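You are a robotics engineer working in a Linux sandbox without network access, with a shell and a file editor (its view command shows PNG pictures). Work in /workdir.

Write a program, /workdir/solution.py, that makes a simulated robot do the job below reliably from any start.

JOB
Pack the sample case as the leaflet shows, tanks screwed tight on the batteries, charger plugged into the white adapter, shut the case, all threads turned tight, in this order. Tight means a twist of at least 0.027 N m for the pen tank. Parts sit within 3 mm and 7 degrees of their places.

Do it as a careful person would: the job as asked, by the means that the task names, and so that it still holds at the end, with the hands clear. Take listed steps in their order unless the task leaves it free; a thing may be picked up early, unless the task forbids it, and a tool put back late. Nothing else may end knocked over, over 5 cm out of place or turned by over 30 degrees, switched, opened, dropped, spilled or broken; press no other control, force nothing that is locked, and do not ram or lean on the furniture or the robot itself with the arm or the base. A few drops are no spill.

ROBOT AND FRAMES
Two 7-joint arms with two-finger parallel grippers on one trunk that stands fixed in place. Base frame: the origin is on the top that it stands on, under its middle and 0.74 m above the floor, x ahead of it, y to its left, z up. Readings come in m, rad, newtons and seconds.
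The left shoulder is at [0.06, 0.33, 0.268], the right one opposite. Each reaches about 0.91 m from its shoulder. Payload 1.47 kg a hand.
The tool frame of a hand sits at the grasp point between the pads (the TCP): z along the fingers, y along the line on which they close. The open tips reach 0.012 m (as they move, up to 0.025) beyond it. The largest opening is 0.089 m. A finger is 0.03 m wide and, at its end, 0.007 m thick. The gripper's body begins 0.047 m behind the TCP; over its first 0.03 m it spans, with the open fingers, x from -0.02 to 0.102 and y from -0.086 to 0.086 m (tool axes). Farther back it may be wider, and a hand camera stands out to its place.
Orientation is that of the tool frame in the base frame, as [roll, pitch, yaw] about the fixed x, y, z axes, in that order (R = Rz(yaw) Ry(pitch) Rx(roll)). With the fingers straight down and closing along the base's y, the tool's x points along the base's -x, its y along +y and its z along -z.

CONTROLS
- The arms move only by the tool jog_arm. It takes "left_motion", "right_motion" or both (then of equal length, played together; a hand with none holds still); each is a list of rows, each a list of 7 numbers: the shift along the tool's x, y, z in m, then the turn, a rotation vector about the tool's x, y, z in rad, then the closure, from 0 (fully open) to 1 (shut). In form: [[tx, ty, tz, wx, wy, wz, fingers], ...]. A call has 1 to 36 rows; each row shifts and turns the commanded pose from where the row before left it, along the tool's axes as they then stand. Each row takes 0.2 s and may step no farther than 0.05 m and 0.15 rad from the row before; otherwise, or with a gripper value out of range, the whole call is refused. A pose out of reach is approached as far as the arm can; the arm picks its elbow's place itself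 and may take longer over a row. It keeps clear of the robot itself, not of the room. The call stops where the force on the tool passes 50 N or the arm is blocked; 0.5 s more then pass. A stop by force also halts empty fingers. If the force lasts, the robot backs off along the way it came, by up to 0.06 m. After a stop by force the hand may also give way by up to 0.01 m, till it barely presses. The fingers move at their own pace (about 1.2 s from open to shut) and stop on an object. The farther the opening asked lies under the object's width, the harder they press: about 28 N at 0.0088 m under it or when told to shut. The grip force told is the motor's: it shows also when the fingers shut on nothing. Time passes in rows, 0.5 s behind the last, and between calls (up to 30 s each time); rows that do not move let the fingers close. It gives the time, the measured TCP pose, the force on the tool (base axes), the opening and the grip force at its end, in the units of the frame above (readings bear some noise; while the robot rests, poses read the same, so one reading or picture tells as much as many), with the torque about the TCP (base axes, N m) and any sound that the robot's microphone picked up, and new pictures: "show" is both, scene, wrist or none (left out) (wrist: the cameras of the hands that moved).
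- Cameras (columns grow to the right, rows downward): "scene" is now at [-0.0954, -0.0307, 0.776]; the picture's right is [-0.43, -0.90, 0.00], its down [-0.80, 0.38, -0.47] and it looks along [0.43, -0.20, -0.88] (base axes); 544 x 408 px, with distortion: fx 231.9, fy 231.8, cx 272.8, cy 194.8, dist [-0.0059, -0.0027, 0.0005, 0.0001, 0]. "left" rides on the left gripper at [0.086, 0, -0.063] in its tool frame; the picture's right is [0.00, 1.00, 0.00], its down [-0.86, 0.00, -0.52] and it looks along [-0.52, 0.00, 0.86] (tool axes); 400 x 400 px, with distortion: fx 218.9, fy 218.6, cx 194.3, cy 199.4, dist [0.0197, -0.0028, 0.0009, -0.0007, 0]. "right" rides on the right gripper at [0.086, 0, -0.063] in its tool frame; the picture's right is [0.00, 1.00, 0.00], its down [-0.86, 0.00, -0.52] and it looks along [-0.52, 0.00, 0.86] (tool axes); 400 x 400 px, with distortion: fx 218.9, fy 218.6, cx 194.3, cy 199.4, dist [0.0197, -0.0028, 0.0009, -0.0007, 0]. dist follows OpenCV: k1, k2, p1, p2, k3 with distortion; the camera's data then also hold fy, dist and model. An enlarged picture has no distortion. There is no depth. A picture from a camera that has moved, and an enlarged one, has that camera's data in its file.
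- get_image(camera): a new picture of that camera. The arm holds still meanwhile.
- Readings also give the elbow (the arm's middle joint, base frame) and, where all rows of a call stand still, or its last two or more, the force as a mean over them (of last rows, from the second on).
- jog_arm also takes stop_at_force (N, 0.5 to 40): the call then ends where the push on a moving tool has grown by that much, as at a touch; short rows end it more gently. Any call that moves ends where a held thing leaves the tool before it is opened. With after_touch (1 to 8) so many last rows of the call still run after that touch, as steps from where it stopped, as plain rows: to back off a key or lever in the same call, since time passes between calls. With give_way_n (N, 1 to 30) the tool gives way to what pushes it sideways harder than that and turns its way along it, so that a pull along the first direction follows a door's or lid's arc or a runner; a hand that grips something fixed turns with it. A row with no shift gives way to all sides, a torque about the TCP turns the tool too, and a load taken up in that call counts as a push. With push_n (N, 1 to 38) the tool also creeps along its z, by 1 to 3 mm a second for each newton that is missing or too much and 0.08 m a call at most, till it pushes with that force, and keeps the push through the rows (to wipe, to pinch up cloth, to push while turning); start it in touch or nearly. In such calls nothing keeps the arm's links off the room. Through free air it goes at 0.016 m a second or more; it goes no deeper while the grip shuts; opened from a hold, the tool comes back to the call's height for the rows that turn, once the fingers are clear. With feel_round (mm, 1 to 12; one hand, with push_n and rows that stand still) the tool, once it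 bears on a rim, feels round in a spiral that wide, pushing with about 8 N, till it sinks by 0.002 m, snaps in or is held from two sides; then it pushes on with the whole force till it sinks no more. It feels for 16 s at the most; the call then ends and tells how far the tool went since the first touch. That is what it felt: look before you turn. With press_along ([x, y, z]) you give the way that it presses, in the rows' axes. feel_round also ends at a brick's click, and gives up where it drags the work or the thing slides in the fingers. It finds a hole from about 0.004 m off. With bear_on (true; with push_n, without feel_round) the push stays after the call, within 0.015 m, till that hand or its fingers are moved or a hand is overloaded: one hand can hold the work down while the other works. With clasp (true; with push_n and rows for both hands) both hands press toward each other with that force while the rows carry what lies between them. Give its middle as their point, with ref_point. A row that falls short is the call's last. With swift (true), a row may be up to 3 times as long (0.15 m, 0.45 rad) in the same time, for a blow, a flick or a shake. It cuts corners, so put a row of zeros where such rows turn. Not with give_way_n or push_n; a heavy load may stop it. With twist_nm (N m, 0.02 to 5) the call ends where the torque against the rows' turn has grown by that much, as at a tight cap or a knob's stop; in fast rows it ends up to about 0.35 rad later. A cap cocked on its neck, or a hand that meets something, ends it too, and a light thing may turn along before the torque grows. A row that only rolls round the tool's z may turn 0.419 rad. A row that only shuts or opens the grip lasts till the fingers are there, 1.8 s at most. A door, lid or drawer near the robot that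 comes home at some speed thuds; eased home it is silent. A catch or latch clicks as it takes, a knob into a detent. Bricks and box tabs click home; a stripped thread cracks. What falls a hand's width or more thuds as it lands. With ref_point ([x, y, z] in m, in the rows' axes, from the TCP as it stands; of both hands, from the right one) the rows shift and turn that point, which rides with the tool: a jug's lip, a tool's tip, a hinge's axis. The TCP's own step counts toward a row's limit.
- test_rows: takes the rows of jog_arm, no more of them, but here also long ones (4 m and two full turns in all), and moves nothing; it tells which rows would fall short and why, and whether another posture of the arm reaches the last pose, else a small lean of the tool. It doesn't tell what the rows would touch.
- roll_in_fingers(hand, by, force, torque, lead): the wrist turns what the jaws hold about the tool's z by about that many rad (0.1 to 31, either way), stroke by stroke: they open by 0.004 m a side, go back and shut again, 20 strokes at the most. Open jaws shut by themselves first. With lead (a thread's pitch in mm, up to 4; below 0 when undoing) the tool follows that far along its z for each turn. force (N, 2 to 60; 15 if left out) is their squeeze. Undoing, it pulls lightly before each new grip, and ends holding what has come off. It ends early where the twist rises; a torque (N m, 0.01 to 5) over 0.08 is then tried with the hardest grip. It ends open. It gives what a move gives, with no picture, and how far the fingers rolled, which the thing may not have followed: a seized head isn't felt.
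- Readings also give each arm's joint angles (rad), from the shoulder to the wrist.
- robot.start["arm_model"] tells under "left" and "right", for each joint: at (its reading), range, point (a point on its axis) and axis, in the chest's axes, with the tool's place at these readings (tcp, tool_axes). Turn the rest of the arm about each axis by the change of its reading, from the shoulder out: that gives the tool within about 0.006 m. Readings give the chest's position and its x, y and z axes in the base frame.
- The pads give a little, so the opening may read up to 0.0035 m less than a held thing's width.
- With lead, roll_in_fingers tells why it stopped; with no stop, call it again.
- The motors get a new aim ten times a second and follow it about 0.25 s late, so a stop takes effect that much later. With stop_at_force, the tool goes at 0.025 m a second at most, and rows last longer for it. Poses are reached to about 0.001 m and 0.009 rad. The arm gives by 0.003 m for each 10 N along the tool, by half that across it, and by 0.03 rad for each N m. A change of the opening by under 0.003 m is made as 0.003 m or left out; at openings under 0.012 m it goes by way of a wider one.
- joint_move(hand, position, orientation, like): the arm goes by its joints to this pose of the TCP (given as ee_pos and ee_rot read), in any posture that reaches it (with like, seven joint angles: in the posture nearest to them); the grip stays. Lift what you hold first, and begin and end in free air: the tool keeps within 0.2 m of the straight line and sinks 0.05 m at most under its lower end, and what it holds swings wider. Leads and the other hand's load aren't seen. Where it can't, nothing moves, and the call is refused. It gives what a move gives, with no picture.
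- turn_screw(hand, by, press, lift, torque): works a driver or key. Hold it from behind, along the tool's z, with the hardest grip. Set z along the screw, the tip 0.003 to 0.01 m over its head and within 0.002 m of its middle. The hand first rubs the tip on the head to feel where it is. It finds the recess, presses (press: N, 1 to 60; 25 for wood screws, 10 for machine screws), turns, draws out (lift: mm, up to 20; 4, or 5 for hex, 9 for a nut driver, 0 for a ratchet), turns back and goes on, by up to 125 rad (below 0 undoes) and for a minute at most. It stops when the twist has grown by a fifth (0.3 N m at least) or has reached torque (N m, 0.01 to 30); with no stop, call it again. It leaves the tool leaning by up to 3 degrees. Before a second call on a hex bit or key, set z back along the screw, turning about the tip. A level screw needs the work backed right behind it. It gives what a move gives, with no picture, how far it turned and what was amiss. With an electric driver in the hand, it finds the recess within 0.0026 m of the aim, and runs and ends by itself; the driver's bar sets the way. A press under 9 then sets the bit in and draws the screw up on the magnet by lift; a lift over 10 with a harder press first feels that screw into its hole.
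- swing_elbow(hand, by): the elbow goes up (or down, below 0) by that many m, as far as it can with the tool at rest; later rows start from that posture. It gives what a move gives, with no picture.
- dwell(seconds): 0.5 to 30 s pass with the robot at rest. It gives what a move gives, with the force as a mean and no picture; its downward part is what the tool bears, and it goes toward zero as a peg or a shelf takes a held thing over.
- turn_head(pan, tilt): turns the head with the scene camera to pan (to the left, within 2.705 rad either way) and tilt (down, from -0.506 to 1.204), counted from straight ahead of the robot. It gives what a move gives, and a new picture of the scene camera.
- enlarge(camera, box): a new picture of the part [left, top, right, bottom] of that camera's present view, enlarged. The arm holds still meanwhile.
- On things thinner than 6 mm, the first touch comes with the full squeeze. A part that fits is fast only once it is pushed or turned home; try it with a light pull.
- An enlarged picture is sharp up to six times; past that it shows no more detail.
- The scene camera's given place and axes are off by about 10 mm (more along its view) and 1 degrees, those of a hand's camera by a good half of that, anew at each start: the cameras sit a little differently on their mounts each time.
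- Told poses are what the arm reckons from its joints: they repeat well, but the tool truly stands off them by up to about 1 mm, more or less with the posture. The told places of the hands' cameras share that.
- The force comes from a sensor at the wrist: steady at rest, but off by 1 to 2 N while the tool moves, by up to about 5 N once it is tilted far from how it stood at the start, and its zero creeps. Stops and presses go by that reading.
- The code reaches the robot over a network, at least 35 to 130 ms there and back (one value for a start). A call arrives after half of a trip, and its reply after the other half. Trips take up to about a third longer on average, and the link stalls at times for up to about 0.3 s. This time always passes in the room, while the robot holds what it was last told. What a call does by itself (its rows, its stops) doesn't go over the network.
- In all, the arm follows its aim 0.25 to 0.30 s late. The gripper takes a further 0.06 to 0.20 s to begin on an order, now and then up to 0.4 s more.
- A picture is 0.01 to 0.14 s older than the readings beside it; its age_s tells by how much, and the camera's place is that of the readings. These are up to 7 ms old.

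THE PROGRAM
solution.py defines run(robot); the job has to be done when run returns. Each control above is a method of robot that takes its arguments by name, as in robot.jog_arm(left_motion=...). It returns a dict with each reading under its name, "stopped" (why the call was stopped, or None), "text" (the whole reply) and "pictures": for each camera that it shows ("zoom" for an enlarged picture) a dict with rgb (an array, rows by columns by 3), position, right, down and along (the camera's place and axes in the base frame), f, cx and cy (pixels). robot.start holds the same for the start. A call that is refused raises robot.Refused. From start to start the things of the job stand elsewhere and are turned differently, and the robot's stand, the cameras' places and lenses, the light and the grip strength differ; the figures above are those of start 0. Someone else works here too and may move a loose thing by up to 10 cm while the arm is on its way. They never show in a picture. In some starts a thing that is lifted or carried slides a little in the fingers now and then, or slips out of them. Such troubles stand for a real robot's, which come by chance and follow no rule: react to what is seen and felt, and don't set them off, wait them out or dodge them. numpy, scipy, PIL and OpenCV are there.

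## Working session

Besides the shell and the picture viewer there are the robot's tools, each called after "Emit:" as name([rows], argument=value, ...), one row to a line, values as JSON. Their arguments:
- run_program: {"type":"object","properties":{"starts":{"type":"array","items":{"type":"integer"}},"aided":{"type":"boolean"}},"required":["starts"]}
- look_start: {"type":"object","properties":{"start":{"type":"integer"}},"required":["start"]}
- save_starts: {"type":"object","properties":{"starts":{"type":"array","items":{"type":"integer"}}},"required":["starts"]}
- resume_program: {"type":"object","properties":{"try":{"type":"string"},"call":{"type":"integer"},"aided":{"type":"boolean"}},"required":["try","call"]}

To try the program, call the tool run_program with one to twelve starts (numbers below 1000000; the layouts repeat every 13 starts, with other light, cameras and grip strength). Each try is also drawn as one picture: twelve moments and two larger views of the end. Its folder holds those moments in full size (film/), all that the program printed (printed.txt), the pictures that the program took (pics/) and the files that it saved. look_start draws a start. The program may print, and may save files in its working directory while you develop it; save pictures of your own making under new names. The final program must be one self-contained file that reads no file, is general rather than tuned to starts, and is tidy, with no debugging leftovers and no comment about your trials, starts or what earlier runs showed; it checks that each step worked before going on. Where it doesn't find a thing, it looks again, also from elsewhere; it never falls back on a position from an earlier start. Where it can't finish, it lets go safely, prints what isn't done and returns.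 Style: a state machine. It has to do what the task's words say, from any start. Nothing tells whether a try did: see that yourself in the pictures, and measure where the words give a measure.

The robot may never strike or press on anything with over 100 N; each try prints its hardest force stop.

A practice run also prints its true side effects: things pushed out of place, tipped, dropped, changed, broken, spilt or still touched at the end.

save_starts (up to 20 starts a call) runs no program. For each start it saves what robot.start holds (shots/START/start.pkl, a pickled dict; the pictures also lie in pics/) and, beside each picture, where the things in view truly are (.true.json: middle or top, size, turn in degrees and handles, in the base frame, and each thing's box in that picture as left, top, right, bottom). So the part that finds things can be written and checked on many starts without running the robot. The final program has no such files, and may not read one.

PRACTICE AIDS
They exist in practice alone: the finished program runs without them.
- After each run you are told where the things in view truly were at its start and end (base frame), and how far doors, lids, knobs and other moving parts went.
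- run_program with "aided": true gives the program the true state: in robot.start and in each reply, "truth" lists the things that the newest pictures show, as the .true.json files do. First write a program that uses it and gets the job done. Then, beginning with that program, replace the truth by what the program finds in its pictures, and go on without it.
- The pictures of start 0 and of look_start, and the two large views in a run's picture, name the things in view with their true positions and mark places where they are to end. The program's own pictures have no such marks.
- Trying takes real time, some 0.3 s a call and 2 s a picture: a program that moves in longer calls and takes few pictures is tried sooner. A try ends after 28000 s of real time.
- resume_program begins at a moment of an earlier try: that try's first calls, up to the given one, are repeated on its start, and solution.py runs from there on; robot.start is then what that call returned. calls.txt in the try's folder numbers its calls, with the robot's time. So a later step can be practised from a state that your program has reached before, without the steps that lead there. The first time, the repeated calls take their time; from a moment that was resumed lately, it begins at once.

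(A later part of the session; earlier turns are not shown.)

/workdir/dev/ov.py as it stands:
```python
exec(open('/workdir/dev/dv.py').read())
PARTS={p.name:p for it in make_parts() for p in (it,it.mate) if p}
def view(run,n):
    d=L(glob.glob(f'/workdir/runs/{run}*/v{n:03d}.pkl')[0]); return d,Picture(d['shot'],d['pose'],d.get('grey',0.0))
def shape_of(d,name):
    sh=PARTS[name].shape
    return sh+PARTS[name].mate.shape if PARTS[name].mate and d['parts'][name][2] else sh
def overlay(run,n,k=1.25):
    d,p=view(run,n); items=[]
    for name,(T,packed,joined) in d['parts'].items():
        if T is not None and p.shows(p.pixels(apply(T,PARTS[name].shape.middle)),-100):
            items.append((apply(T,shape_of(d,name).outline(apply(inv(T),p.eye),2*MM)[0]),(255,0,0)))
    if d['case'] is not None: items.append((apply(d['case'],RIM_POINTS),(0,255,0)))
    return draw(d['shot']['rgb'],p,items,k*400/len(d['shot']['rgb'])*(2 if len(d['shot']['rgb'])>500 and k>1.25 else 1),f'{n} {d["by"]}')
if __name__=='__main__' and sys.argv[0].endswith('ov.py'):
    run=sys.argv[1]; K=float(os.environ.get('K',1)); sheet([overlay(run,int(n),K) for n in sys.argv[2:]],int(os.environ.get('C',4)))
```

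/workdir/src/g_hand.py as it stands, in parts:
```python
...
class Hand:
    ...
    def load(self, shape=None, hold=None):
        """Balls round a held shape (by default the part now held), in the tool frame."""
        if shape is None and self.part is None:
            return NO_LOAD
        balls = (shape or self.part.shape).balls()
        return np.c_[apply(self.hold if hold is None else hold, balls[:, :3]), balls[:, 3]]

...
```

Emit:
run_program(starts=[26,27,28,29,30,31,32,33,34,36,37,38], aided=true)

```text
start 26: the program ran to its end; ended at 971 s after 668 calls; force stops 0; side effects: sc coil is still touched; picture: runs/026_start26/film.png
truly, at the start (base frame, m): sample case middle [0.294, -0.224, 0.013], turned 75.0 degrees; tobacco sample bottle middle [0.182, -0.625, 0.02], turned -67.0 degrees; vanilla sample bottle middle [0.202, -0.671, 0.02], turned -67.0 degrees; cherry sample bottle middle [0.162, -0.579, 0.02], turned -67.0 degrees; white mains adapter middle [0.178, -0.044, 0.02], turned 93.0 degrees; car adapter middle [0.168, 0.054, 0.02], turned -177.0 degrees; spare coil middle [0.236, 0.034, 0.02], turned 93.0 degrees; spare coil middle [0.234, 0.074, 0.02], turned 93.0 degrees; spare coil middle [0.232, 0.114, 0.02], turned 93.0 degrees; seal tin middle [0.321, 0.093, 0.014], turned 93.0 degrees; pen tank middle [0.372, -0.016, 0.02], turned -177.0 degrees; pen tank middle [0.322, -0.018, 0.02], turned -177.0 degrees; plug-in charger middle [0.252, -0.04, 0.02], turned 93.0 degrees; parts board middle [0.264, 0.035, 0.009], turned 93.0 degrees; sample case lid middle [0.179, -0.194, 0.113], turned to 98.0 degrees (shut 0.0, open 100.0)
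truly, at the end (base frame, m): sample case middle [0.294, -0.224, 0.013], turned 75.0 degrees; white pen battery middle [0.338, -0.31, 0.025], turned 165.0 degrees; purple pen battery middle [0.307, -0.302, 0.025], turned 165.0 degrees; car adapter middle [0.343, -0.153, 0.027], turned 165.0 degrees; spare coil middle [0.377, -0.162, 0.03], turned -13.0 degrees; spare coil middle [0.409, 0.241, 0.133], turned 93.0 degrees; spare coil middle [0.384, -0.136, 0.03], turned -13.0 degrees; seal tin middle [0.272, -0.115, 0.029], turned 78.0 degrees; pen tank middle [0.325, -0.235, 0.025], turned -15.0 degrees; pen tank middle [0.356, -0.243, 0.025], turned -15.0 degrees; plug-in charger middle [0.288, -0.162, 0.027], turned 75.0 degrees; parts board middle [0.225, -0.584, 0.009], turned 113.0 degrees; parts board middle [0.264, 0.035, 0.009], turned 93.0 degrees; sample case leaflet middle [-0.059, -0.635, 0.133], turned 91.0 degrees
truly, parts that move: sample case lid turns from 0 (shut) to 100 (open) degrees: 98 at the start, 98 to 98.5 on the way, 98.5 at the end
PICK: the tank 2 is not where it was
PICK: joint_move was refused: it found no way there; nothing moved
PLACE: the case is not where it was
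PLACE: the coil 3 is not made out in the left hand
PLACE: the coil 3 is not made out in the left hand
Not done: the coil 3 is not packed; the case is not shut

start 27: the program ran to its end; ended at 825 s after 526 calls; force stops 0; side effects: sc tin is still touched; picture: runs/026_start27/film.png
truly, at the start (base frame, m): sample case middle [0.268, -0.287, 0.013], turned 93.0 degrees; white pen battery middle [0.34, -0.525, 0.02], turned 175.0 degrees; purple pen battery middle [0.29, -0.521, 0.02], turned 175.0 degrees; tobacco sample bottle middle [0.176, -0.563, 0.02], turned -95.0 degrees; menthol sample bottle middle [0.184, -0.463, 0.02], turned -95.0 degrees; vanilla sample bottle middle [0.172, -0.613, 0.02], turned -95.0 degrees; cherry sample bottle middle [0.18, -0.513, 0.02], turned -95.0 degrees; white mains adapter middle [0.126, -0.019, 0.02], turned 97.0 degrees; car adapter middle [0.109, 0.078, 0.02], turned -173.0 degrees; spare coil middle [0.178, 0.063, 0.02], turned 97.0 degrees; spare coil middle [0.173, 0.103, 0.02], turned 97.0 degrees; spare coil middle [0.168, 0.142, 0.02], turned 97.0 degrees; seal tin middle [0.259, 0.128, 0.014], turned 97.0 degrees; pen tank middle [0.317, 0.023, 0.02], turned -173.0 degrees; pen tank middle [0.268, 0.017, 0.02], turned -173.0 degrees; plug-in charger middle [0.199, -0.01, 0.02], turned 97.0 degrees
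truly, at the end (base frame, m): sample case middle [0.268, -0.287, 0.013], turned 93.0 degrees; white pen battery middle [0.336, -0.356, 0.025], turned -177.0 degrees; purple pen battery middle [0.304, -0.358, 0.025], turned -177.0 degrees; menthol sample bottle middle [0.233, -0.351, 0.026], turned -87.0 degrees; vanilla sample bottle middle [0.23, -0.313, 0.026], turned -88.0 degrees; cherry sample bottle middle [0.229, -0.275, 0.026], turned -87.0 degrees; white mains adapter middle [0.211, -0.232, 0.027], turned 93.0 degrees; car adapter middle [0.293, -0.204, 0.027], turned -177.0 degrees; spare coil middle [0.178, 0.063, 0.02], turned 97.0 degrees; spare coil middle [0.173, 0.103, 0.02], turned 97.0 degrees; spare coil middle [0.168, 0.142, 0.02], turned 97.0 degrees; seal tin middle [0.395, 0.24, 0.128], turned -84.0 degrees; pen tank middle [0.3, -0.288, 0.025], turned 3.0 degrees; pen tank middle [0.333, -0.286, 0.025], turned 3.0 degrees; plug-in charger middle [0.243, -0.231, 0.027], turned 93.0 degrees; parts board middle [0.233, -0.547, 0.009], turned 85.0 degrees
PLACE: the case is not where it was
PLACE: the case is not where it was
PLACE: the case is not where it was
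PLACE: the case is not where it was
PLACE: the case is not where it was
Not done: the tin is not packed; the coil 1 is not packed; the coil 2 is not packed; the coil 3 is not packed; the case is not shut

start 28: the program ran to its end; ended at 644 s after 379 calls; force stops 0; side effects: sc charger is still touched; picture: runs/026_start28/film.png
truly, at the start (base frame, m): sample case middle [0.277, -0.225, 0.013], turned 58.0 degrees; white pen battery middle [0.4, -0.577, 0.02], turned 165.0 degrees; purple pen battery middle [0.352, -0.564, 0.02], turned 165.0 degrees; tobacco sample bottle middle [0.231, -0.585, 0.02], turned -105.0 degrees; menthol sample bottle middle [0.257, -0.488, 0.02], turned -105.0 degrees; vanilla sample bottle middle [0.218, -0.633, 0.02], turned -105.0 degrees; cherry sample bottle middle [0.244, -0.537, 0.02], turned -105.0 degrees; white mains adapter middle [0.141, 0.022, 0.02], turned 84.0 degrees; car adapter middle [0.147, 0.121, 0.02], turned 174.0 degrees; seal tin middle [0.304, 0.136, 0.014], turned 84.0 degrees; pen tank middle [0.337, 0.021, 0.02], turned 174.0 degrees; pen tank middle [0.287, 0.026, 0.02], turned 174.0 degrees; plug-in charger middle [0.215, 0.015, 0.02], turned 84.0 degrees; sample case leaflet middle [-0.046, -0.633, 0.133], turned 88.0 degrees; sample case lid middle [0.177, -0.163, 0.113], turned to 97.3 degrees (shut 0.0, open 100.0); parts board middle [0.239, 0.088, 0.009], turned 84.0 degrees
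truly, at the end (base frame, m): sample case middle [0.277, -0.225, 0.013], turned 58.0 degrees; white pen battery middle [0.294, -0.32, 0.025], turned 148.0 degrees; purple pen battery middle [0.267, -0.303, 0.025], turned 148.0 degrees; tobacco sample bottle middle [0.231, -0.585, 0.02], turned -105.0 degrees; menthol sample bottle middle [0.257, -0.488, 0.02], turned -105.0 degrees; vanilla sample bottle middle [0.218, -0.633, 0.02], turned -105.0 degrees; cherry sample bottle middle [0.244, -0.537, 0.02], turned -105.0 degrees; white mains adapter middle [0.393, -0.738, 0.105], turned -90.0 degrees; car adapter middle [0.344, -0.172, 0.027], turned 148.0 degrees; seal tin middle [0.304, 0.136, 0.014], turned 84.0 degrees; pen tank middle [0.331, -0.26, 0.025], turned -32.0 degrees; pen tank middle [0.304, -0.244, 0.025], turned -32.0 degrees; plug-in charger middle [0.374, -0.738, 0.131], turned -90.0 degrees; parts board middle [0.29, -0.58, 0.009], turned 75.0 degrees; sample case leaflet middle [-0.046, -0.633, 0.133], turned 88.0 degrees
truly, parts that move: sample case lid turns from 0 (shut) to 100 (open) degrees: 97.3 at the start, 97.3 to 97.7 on the way, 97.7 at the end
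PLACE: the charger does not go into its pocket
PLACE: the right hand finds no free posture
PLACE: the right hand finds no free posture
PLACE: the right hand finds no free posture
PLACE: the right hand finds no free posture
Not done: the charger is not packed; the red bottle is not packed; the yellow bottle is not packed; the green bottle is not packed; the brown bottle is not packed; the tin is not packed; the coil 1 is not packed; the coil 2 is not packed; the coil 3 is not packed; the case is not shut

start 29: the program ran to its end; ended at 924 s after 622 calls; force stops 0; side effects: none; picture: runs/026_start29/film.png
truly, at the start (base frame, m): sample case middle [0.281, -0.243, 0.013], turned 84.0 degrees; white pen battery middle [0.332, -0.58, 0.02], turned 152.0 degrees; purple pen battery middle [0.288, -0.557, 0.02], turned 152.0 degrees; tobacco sample bottle middle [0.167, -0.549, 0.02], turned -118.0 degrees; menthol sample bottle middle [0.214, -0.461, 0.02], turned -118.0 degrees; vanilla sample bottle middle [0.143, -0.593, 0.02], turned -118.0 degrees; cherry sample bottle middle [0.19, -0.505, 0.02], turned -118.0 degrees; white mains adapter middle [0.162, -0.039, 0.02], turned 92.0 degrees; car adapter middle [0.153, 0.06, 0.02], turned -178.0 degrees; spare coil middle [0.221, 0.039, 0.02], turned 92.0 degrees; spare coil middle [0.22, 0.079, 0.02], turned 92.0 degrees; spare coil middle [0.218, 0.119, 0.02], turned 92.0 degrees; seal tin middle [0.307, 0.097, 0.014], turned 92.0 degrees; pen tank middle [0.356, -0.013, 0.02], turned -178.0 degrees; pen tank middle [0.306, -0.015, 0.02], turned -178.0 degrees; plug-in charger middle [0.236, -0.036, 0.02], turned 92.0 degrees
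truly, at the end (base frame, m): sample case middle [0.281, -0.243, 0.013], turned 84.0 degrees; tobacco sample bottle middle [0.231, -0.337, 0.026], turned -96.0 degrees; menthol sample bottle middle [0.236, -0.3, 0.026], turned -96.0 degrees; vanilla sample bottle middle [0.24, -0.263, 0.026], turned -97.0 degrees; seal tin middle [0.243, -0.137, 0.029], turned 85.0 degrees; pen tank middle [0.345, -0.251, 0.025], turned -6.0 degrees; pen tank middle [0.313, -0.248, 0.025], turned -6.0 degrees; parts board middle [0.225, -0.558, 0.009], turned 62.0 degrees
PLACE: the coil 2 does not go into its pocket
The case is packed and shut.

start 30: the program ran to its end; ended at 484 s after 252 calls; force stops 0; side effects: none; picture: runs/026_start30/film.png
truly, at the start (base frame, m): sample case middle [0.253, -0.228, 0.013], turned 96.0 degrees; white pen battery middle [0.307, -0.537, 0.02], turned 164.0 degrees; purple pen battery middle [0.259, -0.523, 0.02], turned 164.0 degrees; vanilla sample bottle middle [0.124, -0.59, 0.02], turned -106.0 degrees; white mains adapter middle [0.126, 0.004, 0.02], turned 84.0 degrees; car adapter middle [0.131, 0.103, 0.02], turned 174.0 degrees; spare coil middle [0.196, 0.073, 0.02], turned 84.0 degrees; spare coil middle [0.199, 0.112, 0.02], turned 84.0 degrees; spare coil middle [0.203, 0.152, 0.02], turned 84.0 degrees; seal tin middle [0.289, 0.119, 0.014], turned 84.0 degrees; pen tank middle [0.322, 0.003, 0.02], turned 174.0 degrees; pen tank middle [0.273, 0.008, 0.02], turned 174.0 degrees; plug-in charger middle [0.2, -0.003, 0.02], turned 84.0 degrees; sample case lid middle [0.136, -0.239, 0.113], turned to 97.1 degrees (shut 0.0, open 100.0); parts board middle [0.223, 0.07, 0.009], turned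 84.0 degrees; parts board middle [0.197, -0.538, 0.009], turned 74.0 degrees
truly, at the end (base frame, m): sample case middle [0.253, -0.228, 0.013], turned 96.0 degrees; white pen battery middle [0.324, -0.292, 0.025], turned -174.0 degrees; purple pen battery middle [0.292, -0.296, 0.025], turned -174.0 degrees; tobacco sample bottle middle [0.138, -0.542, 0.02], turned -106.0 degrees; menthol sample bottle middle [0.166, -0.445, 0.02], turned -106.0 degrees; vanilla sample bottle middle [0.124, -0.59, 0.02], turned -106.0 degrees; cherry sample bottle middle [0.152, -0.493, 0.02], turned -106.0 degrees; white mains adapter middle [0.126, 0.004, 0.02], turned 84.0 degrees; car adapter middle [0.273, -0.145, 0.027], turned -174.0 degrees; spare coil middle [0.196, 0.073, 0.02], turned 84.0 degrees; spare coil middle [0.199, 0.112, 0.02], turned 84.0 degrees; spare coil middle [0.203, 0.152, 0.02], turned 84.0 degrees; seal tin middle [0.289, 0.119, 0.014], turned 84.0 degrees; pen tank middle [0.285, -0.226, 0.025], turned 6.0 degrees; pen tank middle [0.317, -0.223, 0.025], turned 6.0 degrees; plug-in charger middle [0.2, -0.003, 0.02], turned 84.0 degrees
truly, parts that move: sample case lid turns from 0 (shut) to 100 (open) degrees: 97.1 at the start, 97.1 to 97.1 on the way, 97.1 at the end
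PICK: no grip suits the white adapter
PICK: no grip suits the white adapter
PICK: no grip suits the white adapter
PICK: no grip suits the white adapter
PICK: no grip suits the white adapter
Not done: the charger is not packed; the red bottle is not packed; the yellow bottle is not packed; the green bottle is not packed; the brown bottle is not packed; the tin is not packed; the coil 1 is not packed; the coil 2 is not packed; the coil 3 is not packed; the case is not shut

start 31: the program ran to its end; ended at 896 s after 598 calls; force stops 0; side effects: none; picture: runs/026_start31/film.png
truly, at the start (base frame, m): sample case middle [0.268, -0.283, 0.013], turned 94.0 degrees; white pen battery middle [0.319, -0.595, 0.02], turned 162.0 degrees; purple pen battery middle [0.272, -0.58, 0.02], turned 162.0 degrees; tobacco sample bottle middle [0.151, -0.594, 0.02], turned -108.0 degrees; menthol sample bottle middle [0.182, -0.499, 0.02], turned -108.0 degrees; vanilla sample bottle middle [0.135, -0.641, 0.02], turned -108.0 degrees; cherry sample bottle middle [0.166, -0.546, 0.02], turned -108.0 degrees; white mains adapter middle [0.144, -0.022, 0.02], turned 81.0 degrees; car adapter middle [0.154, 0.077, 0.02], turned 171.0 degrees; seal tin middle [0.312, 0.084, 0.014], turned 81.0 degrees; pen tank middle [0.34, -0.033, 0.02], turned 171.0 degrees; pen tank middle [0.29, -0.025, 0.02], turned 171.0 degrees; plug-in charger middle [0.218, -0.033, 0.02], turned 81.0 degrees; sample case leaflet middle [-0.097, -0.634, 0.133], turned 92.0 degrees; parts board middle [0.21, -0.592, 0.009], turned 72.0 degrees; parts board middle [0.245, 0.039, 0.009], turned 81.0 degrees
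truly, at the end (base frame, m): sample case middle [0.268, -0.283, 0.013], turned 94.0 degrees; white pen battery middle [0.336, -0.351, 0.025], turned -176.0 degrees; purple pen battery middle [0.304, -0.352, 0.025], turned -177.0 degrees; tobacco sample bottle middle [0.235, -0.386, 0.026], turned -86.0 degrees; menthol sample bottle middle [0.232, -0.348, 0.026], turned -86.0 degrees; vanilla sample bottle middle [0.23, -0.31, 0.026], turned -86.0 degrees; cherry sample bottle middle [0.228, -0.273, 0.026], turned -86.0 degrees; white mains adapter middle [0.21, -0.228, 0.027], turned 94.0 degrees; car adapter middle [0.292, -0.201, 0.027], turned -176.0 degrees; seal tin middle [0.212, -0.185, 0.029], turned 85.0 degrees; pen tank middle [0.3, -0.283, 0.025], turned 3.0 degrees; pen tank middle [0.332, -0.281, 0.025], turned 4.0 degrees; plug-in charger middle [0.241, -0.227, 0.027], turned 94.0 degrees; parts board middle [0.21, -0.592, 0.009], turned 72.0 degrees
truly, parts that move: sample case lid turns from 0 (shut) to 100 (open) degrees: 98.7 at the start, 98.7 to 99.1 on the way, 99.1 at the end
PICK: the tank 2 is not where it was
SHUT: the hand does not get behind the lid
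SHUT: the hand does not get behind the lid
SHUT: the hand does not get behind the lid
SHUT: the hand does not get behind the lid
Not done: the case is not shut

start 32: the program ran to its end; ended at 910 s after 644 calls; force stops 0; side effects: none; picture: runs/026_start32/film.png
truly, at the start (base frame, m): sample case middle [0.28, -0.251, 0.013], turned 115.0 degrees; white pen battery middle [0.301, -0.567, 0.02], turned 166.0 degrees; purple pen battery middle [0.253, -0.555, 0.02], turned 166.0 degrees; tobacco sample bottle middle [0.132, -0.577, 0.02], turned -104.0 degrees; menthol sample bottle middle [0.157, -0.48, 0.02], turned -104.0 degrees; vanilla sample bottle middle [0.12, -0.626, 0.02], turned -104.0 degrees; cherry sample bottle middle [0.145, -0.529, 0.02], turned -104.0 degrees; white mains adapter middle [0.162, 0.0, 0.02], turned 88.0 degrees; car adapter middle [0.161, 0.099, 0.02], turned 178.0 degrees; spare coil middle [0.227, 0.072, 0.02], turned 88.0 degrees; spare coil middle [0.228, 0.112, 0.02], turned 88.0 degrees; spare coil middle [0.23, 0.152, 0.02], turned 88.0 degrees; seal tin middle [0.317, 0.124, 0.014], turned 88.0 degrees; pen tank middle [0.358, 0.011, 0.02], turned 178.0 degrees; pen tank middle [0.308, 0.012, 0.02], turned 178.0 degrees; plug-in charger middle [0.236, -0.003, 0.02], turned 88.0 degrees
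truly, at the end (base frame, m): sample case middle [0.28, -0.251, 0.013], turned 115.0 degrees; white pen battery middle [0.368, -0.289, 0.025], turned -155.0 degrees; purple pen battery middle [0.34, -0.303, 0.025], turned -155.0 degrees; tobacco sample bottle middle [0.287, -0.359, 0.026], turned -65.0 degrees; menthol sample bottle middle [0.272, -0.323, 0.026], turned -65.0 degrees; vanilla sample bottle middle [0.255, -0.29, 0.026], turned -65.0 degrees; cherry sample bottle middle [0.24, -0.255, 0.026], turned -65.0 degrees; white mains adapter middle [0.207, -0.221, 0.027], turned 115.0 degrees; car adapter middle [0.273, -0.166, 0.027], turned -155.0 degrees; seal tin middle [0.192, -0.18, 0.029], turned 113.0 degrees; pen tank middle [0.31, -0.24, 0.025], turned 25.0 degrees; pen tank middle [0.339, -0.226, 0.025], turned 25.0 degrees; plug-in charger middle [0.236, -0.207, 0.027], turned 115.0 degrees; parts board middle [0.192, -0.571, 0.009], turned 76.0 degrees
PLACE: the case is not where it was
PLACE: the case is not where it was
SHUT: the hand does not get behind the lid
SHUT: the hand does not get behind the lid
SHUT: the hand does not get behind the lid
Not done: the case is not shut

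start 33: the program crashed; ended at 460 s after 259 calls; force stops 0; side effects: none; picture: runs/026_start33/film.png
truly, at the start (base frame, m): sample case middle [0.3, -0.206, 0.013], turned 88.0 degrees; white pen battery middle [0.353, -0.453, 0.02], turned -175.0 degrees; purple pen battery middle [0.303, -0.458, 0.02], turned -175.0 degrees; tobacco sample bottle middle [0.198, -0.519, 0.02], turned -85.0 degrees; menthol sample bottle middle [0.188, -0.42, 0.02], turned -85.0 degrees; vanilla sample bottle middle [0.203, -0.569, 0.02], turned -85.0 degrees; cherry sample bottle middle [0.193, -0.469, 0.02], turned -85.0 degrees; white mains adapter middle [0.154, 0.009, 0.02], turned 96.0 degrees; car adapter middle [0.139, 0.107, 0.02], turned -174.0 degrees; spare coil middle [0.204, 0.13, 0.02], turned 96.0 degrees; spare coil middle [0.199, 0.169, 0.02], turned 96.0 degrees; seal tin middle [0.289, 0.154, 0.014], turned 96.0 degrees; pen tank middle [0.346, 0.048, 0.02], turned -174.0 degrees; pen tank middle [0.296, 0.042, 0.02], turned -174.0 degrees; plug-in charger middle [0.228, 0.016, 0.02], turned 96.0 degrees; sample case leaflet middle [-0.051, -0.613, 0.133], turned 87.0 degrees
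truly, at the end (base frame, m): sample case middle [0.3, -0.206, 0.013], turned 88.0 degrees; white pen battery middle [0.361, -0.28, 0.025], turned 178.0 degrees; purple pen battery middle [0.33, -0.278, 0.025], turned 178.0 degrees; white mains adapter middle [0.154, 0.009, 0.02], turned 96.0 degrees; car adapter middle [0.331, -0.127, 0.027], turned 178.0 degrees; spare coil middle [0.204, 0.13, 0.02], turned 96.0 degrees; spare coil middle [0.199, 0.169, 0.02], turned 96.0 degrees; seal tin middle [0.289, 0.154, 0.014], turned 96.0 degrees; pen tank middle [0.364, -0.21, 0.025], turned -2.0 degrees; pen tank middle [0.332, -0.208, 0.025], turned -2.0 degrees; plug-in charger middle [0.228, 0.016, 0.02], turned 96.0 degrees; sample case lid middle [0.178, -0.202, 0.112], turned to 100.0 degrees (shut 0.0, open 100.0); parts board middle [0.236, 0.093, 0.009], turned 96.0 degrees; parts board middle [0.252, -0.494, 0.009], turned 95.0 degrees
truly, parts that move: sample case lid turns from 0 (shut) to 100 (open) degrees: 100 at the start, 100 to 100 on the way, 100 at the end
Traceback (most recent call last):
  File "solution.py", line 1898, in run
    Packer(robot).run()
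    ~~~~~~~~~~~~~~~~~^^
  File "solution.py", line 1743, in run
    state = getattr(self, state.name.lower())()
  File "solution.py", line 1930, in g
    try: return f(self)
                ~^^^^^^
  File "solution.py", line 1812, in pick
    cost, hand, grip, pose = choose_grip(hands, part, part.pose, part.grips, goals)
                             ~~~~~~~~~~~^^^^^^^^^^^^^^^^^^^^^^^^^^^^^^^^^^^^^^^^^^^
  File "solution.py", line 1395, in choose_grip
    cost += min(effort(hand, part, grip, goal) for goal in choices)
            ~~~^^^^^^^^^^^^^^^^^^^^^^^^^^^^^^^^^^^^^^^^^^^^^^^^^^^^
ValueError: min() iterable argument is empty

start 34: the program ran to its end; ended at 588 s after 360 calls; force stops 0; side effects: sc bottle cherry is still touched; picture: runs/026_start34/film.png
truly, at the start (base frame, m): sample case middle [0.262, -0.259, 0.013], turned 99.0 degrees; white pen battery middle [0.402, -0.574, 0.02], turned 171.0 degrees; purple pen battery middle [0.352, -0.566, 0.02], turned 171.0 degrees; tobacco sample bottle middle [0.235, -0.6, 0.02], turned -99.0 degrees; menthol sample bottle middle [0.25, -0.501, 0.02], turned -99.0 degrees; vanilla sample bottle middle [0.227, -0.649, 0.02], turned -99.0 degrees; cherry sample bottle middle [0.242, -0.55, 0.02], turned -99.0 degrees; white mains adapter middle [0.224, -0.063, 0.02], turned 93.0 degrees; car adapter middle [0.213, 0.035, 0.02], turned -177.0 degrees; spare coil middle [0.281, 0.015, 0.02], turned 93.0 degrees; spare coil middle [0.279, 0.055, 0.02], turned 93.0 degrees; spare coil middle [0.276, 0.095, 0.02], turned 93.0 degrees; seal tin middle [0.366, 0.076, 0.014], turned 93.0 degrees; pen tank middle [0.417, -0.033, 0.02], turned -177.0 degrees; pen tank middle [0.367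, -0.036, 0.02], turned -177.0 degrees; plug-in charger middle [0.298, -0.059, 0.02], turned 93.0 degrees
truly, at the end (base frame, m): sample case middle [0.262, -0.259, 0.013], turned 99.0 degrees; white pen battery middle [0.337, -0.32, 0.025], turned -171.0 degrees; purple pen battery middle [0.305, -0.325, 0.025], turned -171.0 degrees; tobacco sample bottle middle [0.235, -0.6, 0.02], turned -99.0 degrees; menthol sample bottle middle [0.25, -0.501, 0.02], turned -99.0 degrees; vanilla sample bottle middle [0.227, -0.649, 0.02], turned -99.0 degrees; cherry sample bottle middle [0.382, -0.739, 0.13], turned 90.0 degrees; white mains adapter middle [0.199, -0.21, 0.027], turned 99.0 degrees; car adapter middle [0.277, -0.175, 0.027], turned -171.0 degrees; spare coil middle [0.281, 0.015, 0.02], turned 93.0 degrees; spare coil middle [0.279, 0.055, 0.02], turned 93.0 degrees; spare coil middle [0.276, 0.095, 0.02], turned 93.0 degrees; seal tin middle [0.366, 0.076, 0.014], turned 93.0 degrees; pen tank middle [0.325, -0.251, 0.025], turned 9.0 degrees; pen tank middle [0.294, -0.256, 0.025], turned 9.0 degrees; plug-in charger middle [0.231, -0.205, 0.027], turned 99.0 degrees
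PLACE: the right hand met something on its way to the case
PLACE: the right hand met something on its way to the case
PLACE: the right hand met something on its way to the case
PLACE: the right hand met something on its way to the case
PLACE: the right hand met something on its way to the case
Not done: the red bottle is not packed; the yellow bottle is not packed; the green bottle is not packed; the brown bottle is not packed; the tin is not packed; the coil 1 is not packed; the coil 2 is not packed; the coil 3 is not packed; the case is not shut

start 36: the program ran to its end; ended at 555 s after 320 calls; force stops 0; side effects: sc charger is still touched; picture: runs/026_start36/film.png
truly, at the start (base frame, m): sample case middle [0.296, -0.23, 0.013], turned 74.0 degrees; white pen battery middle [0.325, -0.518, 0.02], turned -157.0 degrees; purple pen battery middle [0.279, -0.537, 0.02], turned -157.0 degrees; tobacco sample bottle middle [0.196, -0.627, 0.02], turned -67.0 degrees; menthol sample bottle middle [0.157, -0.535, 0.02], turned -67.0 degrees; vanilla sample bottle middle [0.215, -0.673, 0.02], turned -67.0 degrees; cherry sample bottle middle [0.177, -0.581, 0.02], turned -67.0 degrees; white mains adapter middle [0.166, 0.027, 0.02], turned 68.0 degrees; car adapter middle [0.199, 0.12, 0.02], turned 158.0 degrees; spare coil middle [0.252, 0.073, 0.02], turned 68.0 degrees; spare coil middle [0.267, 0.11, 0.02], turned 68.0 degrees; spare coil middle [0.282, 0.147, 0.02], turned 68.0 degrees; seal tin middle [0.354, 0.09, 0.014], turned 68.0 degrees; pen tank middle [0.353, -0.03, 0.02], turned 158.0 degrees; pen tank middle [0.307, -0.011, 0.02], turned 158.0 degrees; plug-in charger middle [0.234, -0.001, 0.02], turned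 68.0 degrees
truly, at the end (base frame, m): sample case middle [0.296, -0.23, 0.013], turned 74.0 degrees; white pen battery middle [0.337, -0.316, 0.025], turned 164.0 degrees; purple pen battery middle [0.307, -0.307, 0.025], turned 163.0 degrees; tobacco sample bottle middle [0.196, -0.627, 0.02], turned -67.0 degrees; vanilla sample bottle middle [0.215, -0.673, 0.02], turned -67.0 degrees; cherry sample bottle middle [0.177, -0.581, 0.02], turned -67.0 degrees; white mains adapter middle [0.42, 0.24, 0.103], turned -91.0 degrees; car adapter middle [0.346, -0.159, 0.027], turned 164.0 degrees; spare coil middle [0.252, 0.073, 0.02], turned 68.0 degrees; spare coil middle [0.267, 0.11, 0.02], turned 68.0 degrees; spare coil middle [0.282, 0.147, 0.02], turned 68.0 degrees; seal tin middle [0.354, 0.09, 0.014], turned 68.0 degrees; pen tank middle [0.357, -0.249, 0.025], turned -16.0 degrees; pen tank middle [0.327, -0.241, 0.025], turned -17.0 degrees; plug-in charger middle [0.401, 0.24, 0.129], turned -90.0 degrees; parts board middle [0.24, -0.587, 0.009], turned 113.0 degrees
PLACE: the left hand finds no free posture
PLACE: the left hand finds no free posture
PLACE: the left hand finds no free posture
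PLACE: the left hand finds no free posture
PLACE: the left hand finds no free posture
Not done: the charger is not packed; the red bottle is not packed; the yellow bottle is not packed; the green bottle is not packed; the brown bottle is not packed; the tin is not packed; the coil 1 is not packed; the coil 2 is not packed; the coil 3 is not packed; the case is not shut

start 37: the program ran to its end; ended at 834 s after 517 calls; force stops 0; side effects: sc tin is still touched; picture: runs/026_start37/film.png
truly, at the start (base frame, m): sample case middle [0.276, -0.28, 0.013], turned 85.0 degrees; white pen battery middle [0.334, -0.551, 0.02], turned -178.0 degrees; purple pen battery middle [0.284, -0.553, 0.02], turned -178.0 degrees; tobacco sample bottle middle [0.175, -0.608, 0.02], turned -88.0 degrees; menthol sample bottle middle [0.171, -0.508, 0.02], turned -88.0 degrees; vanilla sample bottle middle [0.176, -0.658, 0.02], turned -88.0 degrees; cherry sample bottle middle [0.173, -0.558, 0.02], turned -88.0 degrees; white mains adapter middle [0.156, -0.053, 0.02], turned 105.0 degrees; car adapter middle [0.126, 0.041, 0.02], turned -165.0 degrees; spare coil middle [0.197, 0.035, 0.02], turned 105.0 degrees; spare coil middle [0.187, 0.074, 0.02], turned 105.0 degrees; spare coil middle [0.176, 0.113, 0.02], turned 105.0 degrees; seal tin middle [0.268, 0.111, 0.014], turned 105.0 degrees; pen tank middle [0.34, 0.015, 0.02], turned -165.0 degrees; pen tank middle [0.291, 0.002, 0.02], turned -165.0 degrees; plug-in charger middle [0.228, -0.034, 0.02], turned 105.0 degrees
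truly, at the end (base frame, m): sample case middle [0.276, -0.28, 0.013], turned 85.0 degrees; white pen battery middle [0.333, -0.357, 0.025], turned 175.0 degrees; purple pen battery middle [0.302, -0.354, 0.025], turned 175.0 degrees; menthol sample bottle middle [0.231, -0.339, 0.026], turned -94.0 degrees; vanilla sample bottle middle [0.235, -0.301, 0.026], turned -95.0 degrees; cherry sample bottle middle [0.238, -0.263, 0.026], turned -94.0 degrees; white mains adapter middle [0.226, -0.218, 0.027], turned 85.0 degrees; car adapter middle [0.31, -0.203, 0.027], turned 175.0 degrees; spare coil middle [0.197, 0.035, 0.02], turned 105.0 degrees; spare coil middle [0.187, 0.074, 0.02], turned 105.0 degrees; spare coil middle [0.176, 0.113, 0.02], turned 105.0 degrees; seal tin middle [0.398, 0.24, 0.129], turned 102.0 degrees; pen tank middle [0.339, -0.287, 0.025], turned -5.0 degrees; pen tank middle [0.307, -0.285, 0.025], turned -5.0 degrees; plug-in charger middle [0.258, -0.221, 0.027], turned 85.0 degrees; parts board middle [0.23, -0.586, 0.009], turned 92.0 degrees
PLACE: the case is not where it was
PLACE: the case is not where it was
PLACE: the case is not where it was
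PLACE: the tin slipped out of the left hand
PLACE: the case is not where it was
Not done: the tin is not packed; the coil 1 is not packed; the coil 2 is not packed; the coil 3 is not packed; the case is not shut

start 38: the program ran to its end; ended at 943 s after 616 calls; force stops 0; side effects: none; picture: runs/026_start38/film.png
truly, at the start (base frame, m): sample case middle [0.277, -0.243, 0.013], turned 90.0 degrees; white pen battery middle [0.285, -0.481, 0.02], turned -174.0 degrees; purple pen battery middle [0.235, -0.486, 0.02], turned -174.0 degrees; tobacco sample bottle middle [0.13, -0.548, 0.02], turned -84.0 degrees; menthol sample bottle middle [0.12, -0.449, 0.02], turned -84.0 degrees; vanilla sample bottle middle [0.136, -0.598, 0.02], turned -84.0 degrees; cherry sample bottle middle [0.125, -0.499, 0.02], turned -84.0 degrees; white mains adapter middle [0.14, -0.006, 0.02], turned 92.0 degrees; car adapter middle [0.131, 0.093, 0.02], turned -178.0 degrees; seal tin middle [0.285, 0.13, 0.014], turned 92.0 degrees; pen tank middle [0.335, 0.02, 0.02], turned -178.0 degrees; pen tank middle [0.285, 0.018, 0.02], turned -178.0 degrees; plug-in charger middle [0.214, -0.003, 0.02], turned 92.0 degrees; sample case leaflet middle [-0.089, -0.665, 0.133], turned 96.0 degrees; sample case lid middle [0.155, -0.244, 0.112], turned to 100.0 degrees (shut 0.0, open 100.0); parts board middle [0.227, 0.072, 0.009], turned 92.0 degrees
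truly, at the end (base frame, m): sample case middle [0.277, -0.243, 0.013], turned 90.0 degrees; white pen battery middle [0.341, -0.314, 0.025], turned -180.0 degrees; purple pen battery middle [0.31, -0.314, 0.025], turned -179.0 degrees; tobacco sample bottle middle [0.238, -0.343, 0.026], turned -90.0 degrees; menthol sample bottle middle [0.239, -0.305, 0.026], turned -90.0 degrees; vanilla sample bottle middle [0.238, -0.267, 0.026], turned -90.0 degrees; cherry sample bottle middle [0.238, -0.229, 0.026], turned -90.0 degrees; white mains adapter middle [0.222, -0.185, 0.027], turned 90.0 degrees; car adapter middle [0.305, -0.162, 0.027], turned -180.0 degrees; seal tin middle [0.227, -0.143, 0.029], turned 93.0 degrees; pen tank middle [0.341, -0.244, 0.025], turned 0.0 degrees; pen tank middle [0.309, -0.244, 0.025], turned 1.0 degrees; plug-in charger middle [0.254, -0.185, 0.027], turned 90.0 degrees; parts board middle [0.184, -0.523, 0.009], turned 96.0 degrees
truly, parts that move: sample case lid turns from 0 (shut) to 100 (open) degrees: 100 at the start, 100 to 100 on the way, 100 at the end
SHUT: joint_move was refused: it found no way there; nothing moved
SHUT: joint_move was refused: it found no way there; nothing moved
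SHUT: joint_move was refused: it found no way there; nothing moved
SHUT: joint_move was refused: it found no way there; nothing moved
SHUT: joint_move was refused: it found no way there; nothing moved
Not done: the case is not shut
```

```bash
cd /workdir; cat > dev/lg.sh <<'EOF'
#!/bin/sh
# lg.sh run_start pattern before after
grep -E -B${3:-6} -A${4:-0} -m${5:-1} "$2" /workdir/runs/$1/log.txt | cut -c1-${W:-170}
EOF
chmod +x dev/lg.sh; echo 34; dev/lg.sh 026_start34 TROUBLE 14 0; echo 28; dev/lg.sh 026_start28 TROUBLE 34 0
```

```text
34
    v51    slid? 0.86 [-0.26 -0.16  0.01  0.01  0.64  0.01]
    v51    slid? 0.88 [-0.26 -0.16  0.01  0.01  0.64  0.01]
    v51    slid? 0.86 [-0.24 -0.17  0.    0.01  0.62  0.01]
    v51 held charger 0.77 0.85 [ 0.22 -0.05 -0.25 -0.05  0.02  0.14]
        true plug-in char [ -8.51  -0.43 -11.99] tilt 89 vs 89.85
    v51 seat charger [-0.16  0.43  2.71] [-2.   1.   0.8]
    v52 seated charger 0.68 0.76 [-0.17  0.41  0.04] [-0.01  0.04 -0.12]
PICK red bottle [call 311, t 537, real 848]
    v52 pick red bottle right 0 2.86
    v53 resting red bottle 0.93 0.93
PLACE red bottle [call 324, t 558, real 868]
    v55    still 0.95 [ 0.4  -0.   -0.03 -0.    0.06  0.  ]
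    v55 held red bottle 0.95 0.83 [ 0.41 -0.   -0.03 -0.01  0.06  0.01]
        true cherry sampl [-0.04  0.29  0.86] tilt 90 vs 89.9
  TROUBLE the right hand met something on its way to the case [call 333]
28
    v47 resting white adapter 1.0 0.86
    v47    still 0.41 [ 0.08 -0.53 -0.38  0.28  0.65 -0.13]
    v47    slid? 0.49 [ 0.09  0.73 -0.36  0.13  0.66 -0.17]
    v47    slid? 0.93 [ 1.62  1.58  0.13 -0.51 -1.41 -0.31]
    v47    slid? 0.93 [ 1.62  1.58  0.13 -0.51 -1.41 -0.31]
    v47 sight charger 0.93 [-0.54 -1.86 -0.79  0.77  1.2   0.56]
    v48    still 0.86 [ 0.37 -0.03  0.22  0.    0.04  0.  ]
    v48 held charger 0.86 0.83 [ 0.37 -0.1   0.23 -0.06  0.05  0.06]
        true plug-in char [ 0.31 -0.57 -0.71] tilt 2 vs 0.79
    v48 resting white adapter 0.94 0.85
    v48 plug misfit [23.44  0.11 -1.45] [ 0.14 -2.26  0.01]
    v48 entered [-6.03  0.36 -0.16] [ 0.6 -0.7  2.6]
    [304] heard snap
    v48 pushed [ 1.51  2.13 -0.79] [-0.9 -4.  16.5] ['snap']
PLACE charger [call 305, t 564, real 899]
    v50    still 0.54 [-0.89 -0.03 -1.03 -0.01  0.05  0.02]
    v50    slid? 0.78 [ 6.33 -0.02 -3.43 -0.01 -9.75  0.03]
    v50    slid? 0.72 [-1.35 -0.01 -1.19 -0.    1.    0.01]
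    v50    slid? 0.72 [-1.35 -0.01 -1.19 -0.    1.    0.01]
    v50 held charger 0.78 0.65 [ 2.35  0.01 -3.21 -0.43 -9.75  0.21]
        true plug-in char [-12.48   0.86  -9.82] tilt 90 vs 80.25
    v51    still 0.7 [-0.01 -0.03  0.02  0.01  0.03 -0.02]
    v51    slid? 0.72 [-0.39  0.04  0.47  0.01  0.37 -0.02]
    v51    slid? 0.71 [-0.39  0.04  0.46  0.01  0.38 -0.02]
    v51    slid? 0.71 [-0.39  0.04  0.46  0.01  0.38 -0.02]
    v51 held charger 0.7 0.66 [ 0.   -0.03  0.01 -0.27  0.03 -0.06]
        true plug-in char [-12.03  -0.25  -9.61] tilt 100 vs 89.97
    v51 seat charger [ 0.31 -0.18 12.46] [ 1.2 -1.2  0.3]
    v51 seat charger [-1.05  0.5  12.47] [ 1.4 -1.3  0.4]
    v51 seat charger [ 1.25 -0.23 12.52] [ 1.3 -1.1  0.2]
    v51 seat charger [-0.33 -0.36 12.33] [ 1.8 -0.6  0.8]
    v51 seat charger [ 0.46  0.76 12.23] [ 1.1 -1.5  0.2]
    v51 seat charger [-0.8  -0.23 12.41] [ 1.4 -1.2  0.3]
    v51 seat charger [ 1.02  0.14 12.57] [ 1.2 -1.4  0.4]
  TROUBLE the charger does not go into its pocket [call 364]
```

```bash
cd /workdir && K=1.2 C=4 python3 dev/ov.py 026_start28 48 49 50 51; cp pics/m1.png pics/m2.png; K=1.2 C=4 python3 dev/ov.py 026_start34 54 55 56 57; sed -n 325,336p runs/026_start34/calls.txt | cut -c1-200; grep -A22 -m1 TROUBLE runs/026_start34/log.txt | cut -c1-140
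```

```text
325 559.1 s joint_move
326 560.7 s joint_move
327 562.0 s joint_move
328 563.3 s joint_move
329 564.5 s joint_move
330 565.8 s joint_move
331 565.9 s enlarge
332 566.0 s enlarge
333 567.1 s jog_arm
334 567.9 s jog_arm
335 568.6 s jog_arm
336 569.4 s joint_move
  TROUBLE the right hand met something on its way to the case [call 333]
RECOVER red bottle [call 333, t 567, real 883]
PLACE red bottle [call 335, t 569, real 886]
    v57    still 0.95 [ 0.01 -0.   -0.01 -0.    0.04  0.  ]
    v57 held red bottle 0.95 0.83 [ 0.02  0.01 -0.01 -0.01  0.04  0.03]
        true cherry sampl [ 0.49 -0.16  1.15] tilt 90 vs 89.97
  TROUBLE the right hand met something on its way to the case [call 339]
RECOVER red bottle [call 339, t 571, real 891]
PLACE red bottle [call 341, t 572, real 894]
    v59    still 0.94 [ 0.01 -0.   -0.01 -0.    0.03  0.  ]
    v59 held red bottle 0.94 0.83 [ 0.01 -0.01 -0.01  0.    0.03 -0.01]
        true cherry sampl [ 0.26 -0.29  1.79] tilt 90 vs 89.89
  TROUBLE the right hand met something on its way to the case [call 345]
RECOVER red bottle [call 345, t 574, real 899]
PLACE red bottle [call 347, t 576, real 902]
    v61    still 0.93 [ 0.01  0.01 -0.01 -0.    0.03  0.  ]
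    v61 held red bottle 0.93 0.83 [ 0.01  0.   -0.01  0.    0.03 -0.01]
        true cherry sampl [ 0.49 -0.71  1.78] tilt 90 vs 89.8
  TROUBLE the right hand met something on its way to the case [call 351]
RECOVER red bottle [call 351, t 578, real 907]
PLACE red bottle [call 353, t 580, real 909]
    v63    still 0.91 [-0.03  0.    0.03 -0.    0.04  0.  ]
    v63 held red bottle 0.91 0.82 [-0.02 -0.    0.03  0.    0.04 -0.  ]
```

View /workdir/pics/m2.png

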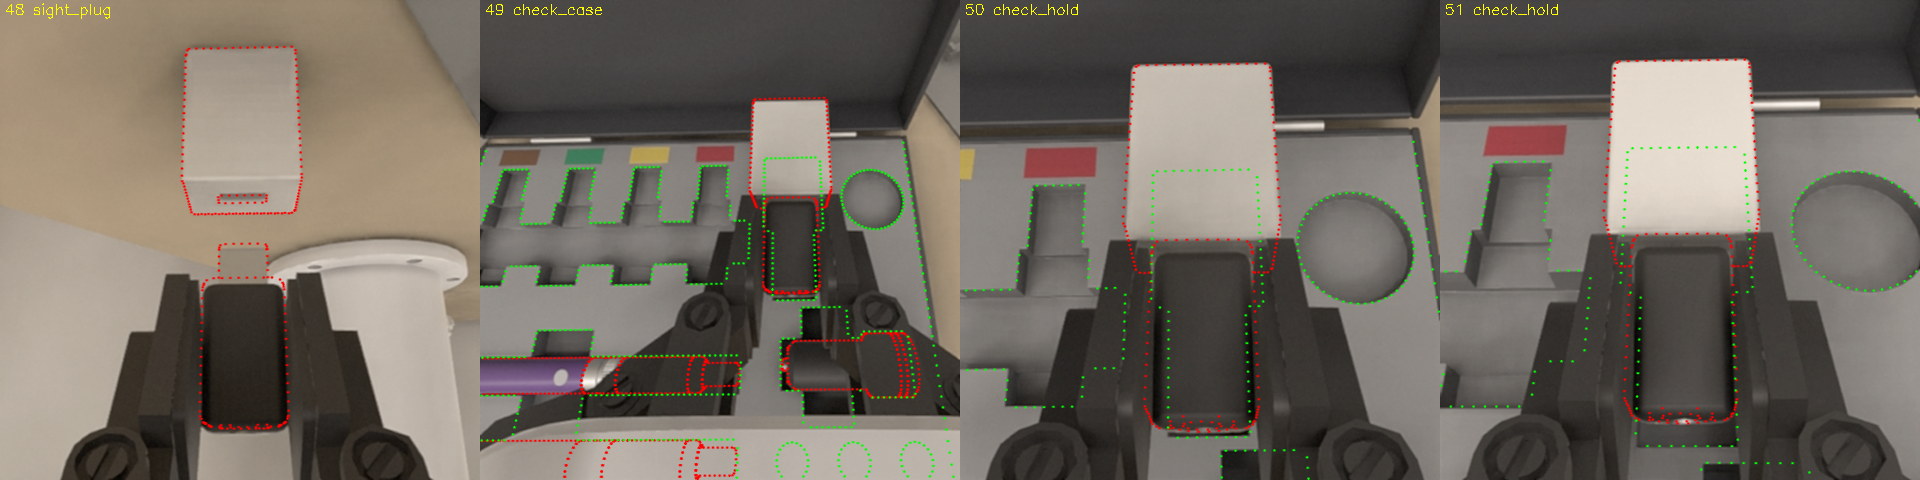

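View /workdir/pics/m1.png

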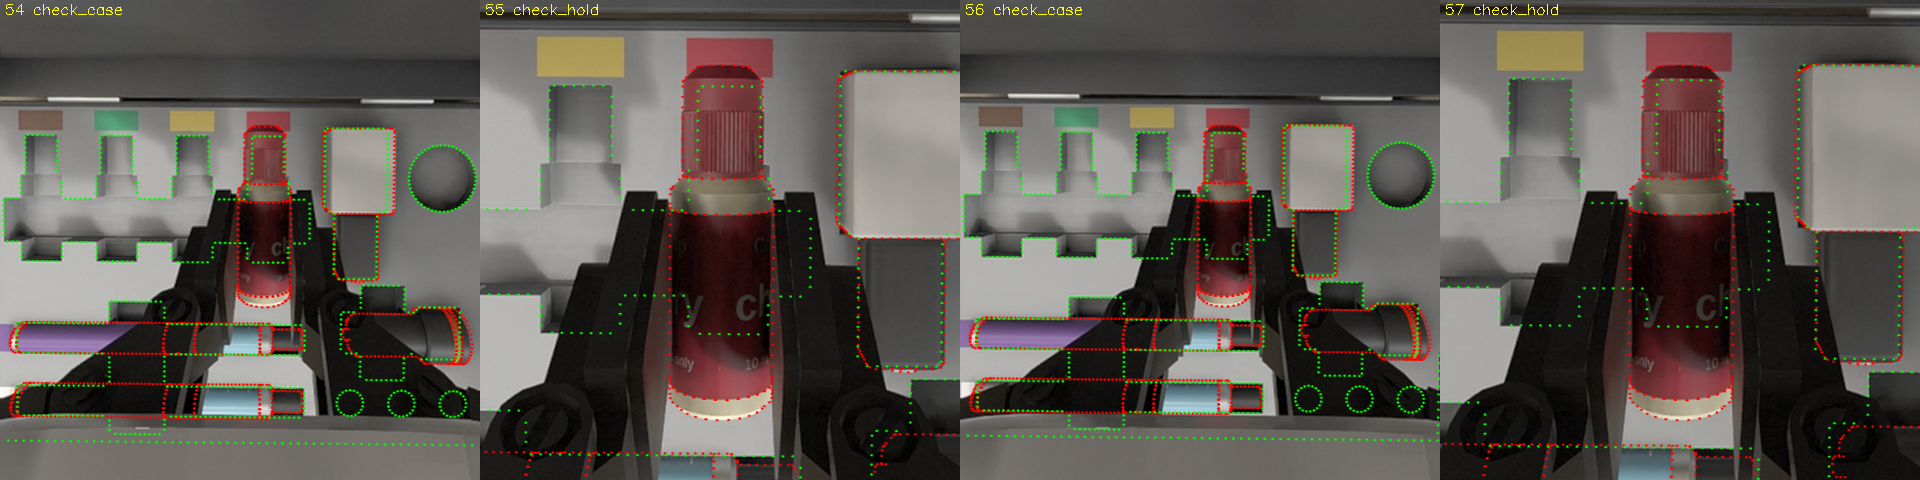

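```bash
cd /workdir && ls runs/026_start34/film | head -20; cat dev/e7.py | head -30; python3 - <<'EOF'
import pickle,numpy as np
np.set_printoptions(precision=3,suppress=True)
for n in (55,57):
    d=pickle.load(open(f'/workdir/runs/026_start34/v{n:03d}.pkl','rb')); print(d['tool'][:3,3],d['call'])
EOF
```

```text
00_0s.png
01_19s.png
02_44s.png
03_82s.png
04_105s.png
05_126s.png
06_208s.png
07_245s.png
08_304s.png
09_417s.png
10_515s.png
11_588s.png
np.set_printoptions(precision=2,suppress=True,linewidth=170)
def run(robot):
    def T(r,s):
        P=shift(*r[s+'_ee_pos']); P[:3,:3]=Rotation.from_euler('xyz',r[s+'_ee_rot']).as_matrix(); return P
    r0=robot.start; L0=T(r0,'left'); R0=T(r0,'right'); z=L0[:3,2]
    def show(tag,r):
        print(tag,'L',(T(r,'left')[:3,3]-L0[:3,3])@L0[:3,:3]*1e3,'R',(T(r,'right')[:3,3]-R0[:3,3])@L0[:3,:3]*1e3,'FL',np.array(r['left_wrist_force'])@L0[:3,:3],'FR',np.array(r['right_wrist_force'])@L0[:3,:3],r['left_grip_width'],r.get('heard'),(r['stopped'] or '')[:60])
    pic=lambda: robot.enlarge(camera='right',box=[150,150,240,240])
    show('start',r0); pic()
    r=robot.jog_arm(left_motion=[[0,0,0,0,0,3/21,1]]*21,push_n=4); show('turned',r); pic()
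    r=robot.jog_arm(left_motion=[[0,0,0,0,0,0,1]]*2); show('rest',r)
    for k in range(7):
        r=robot.jog_arm(left_motion=[[0,0,-.001,0,0,0,1]]); show('pull',r)
        if k in(3,6): pic()
[ 0.236 -0.25   0.098] 332
[ 0.237 -0.249  0.099] 338
```

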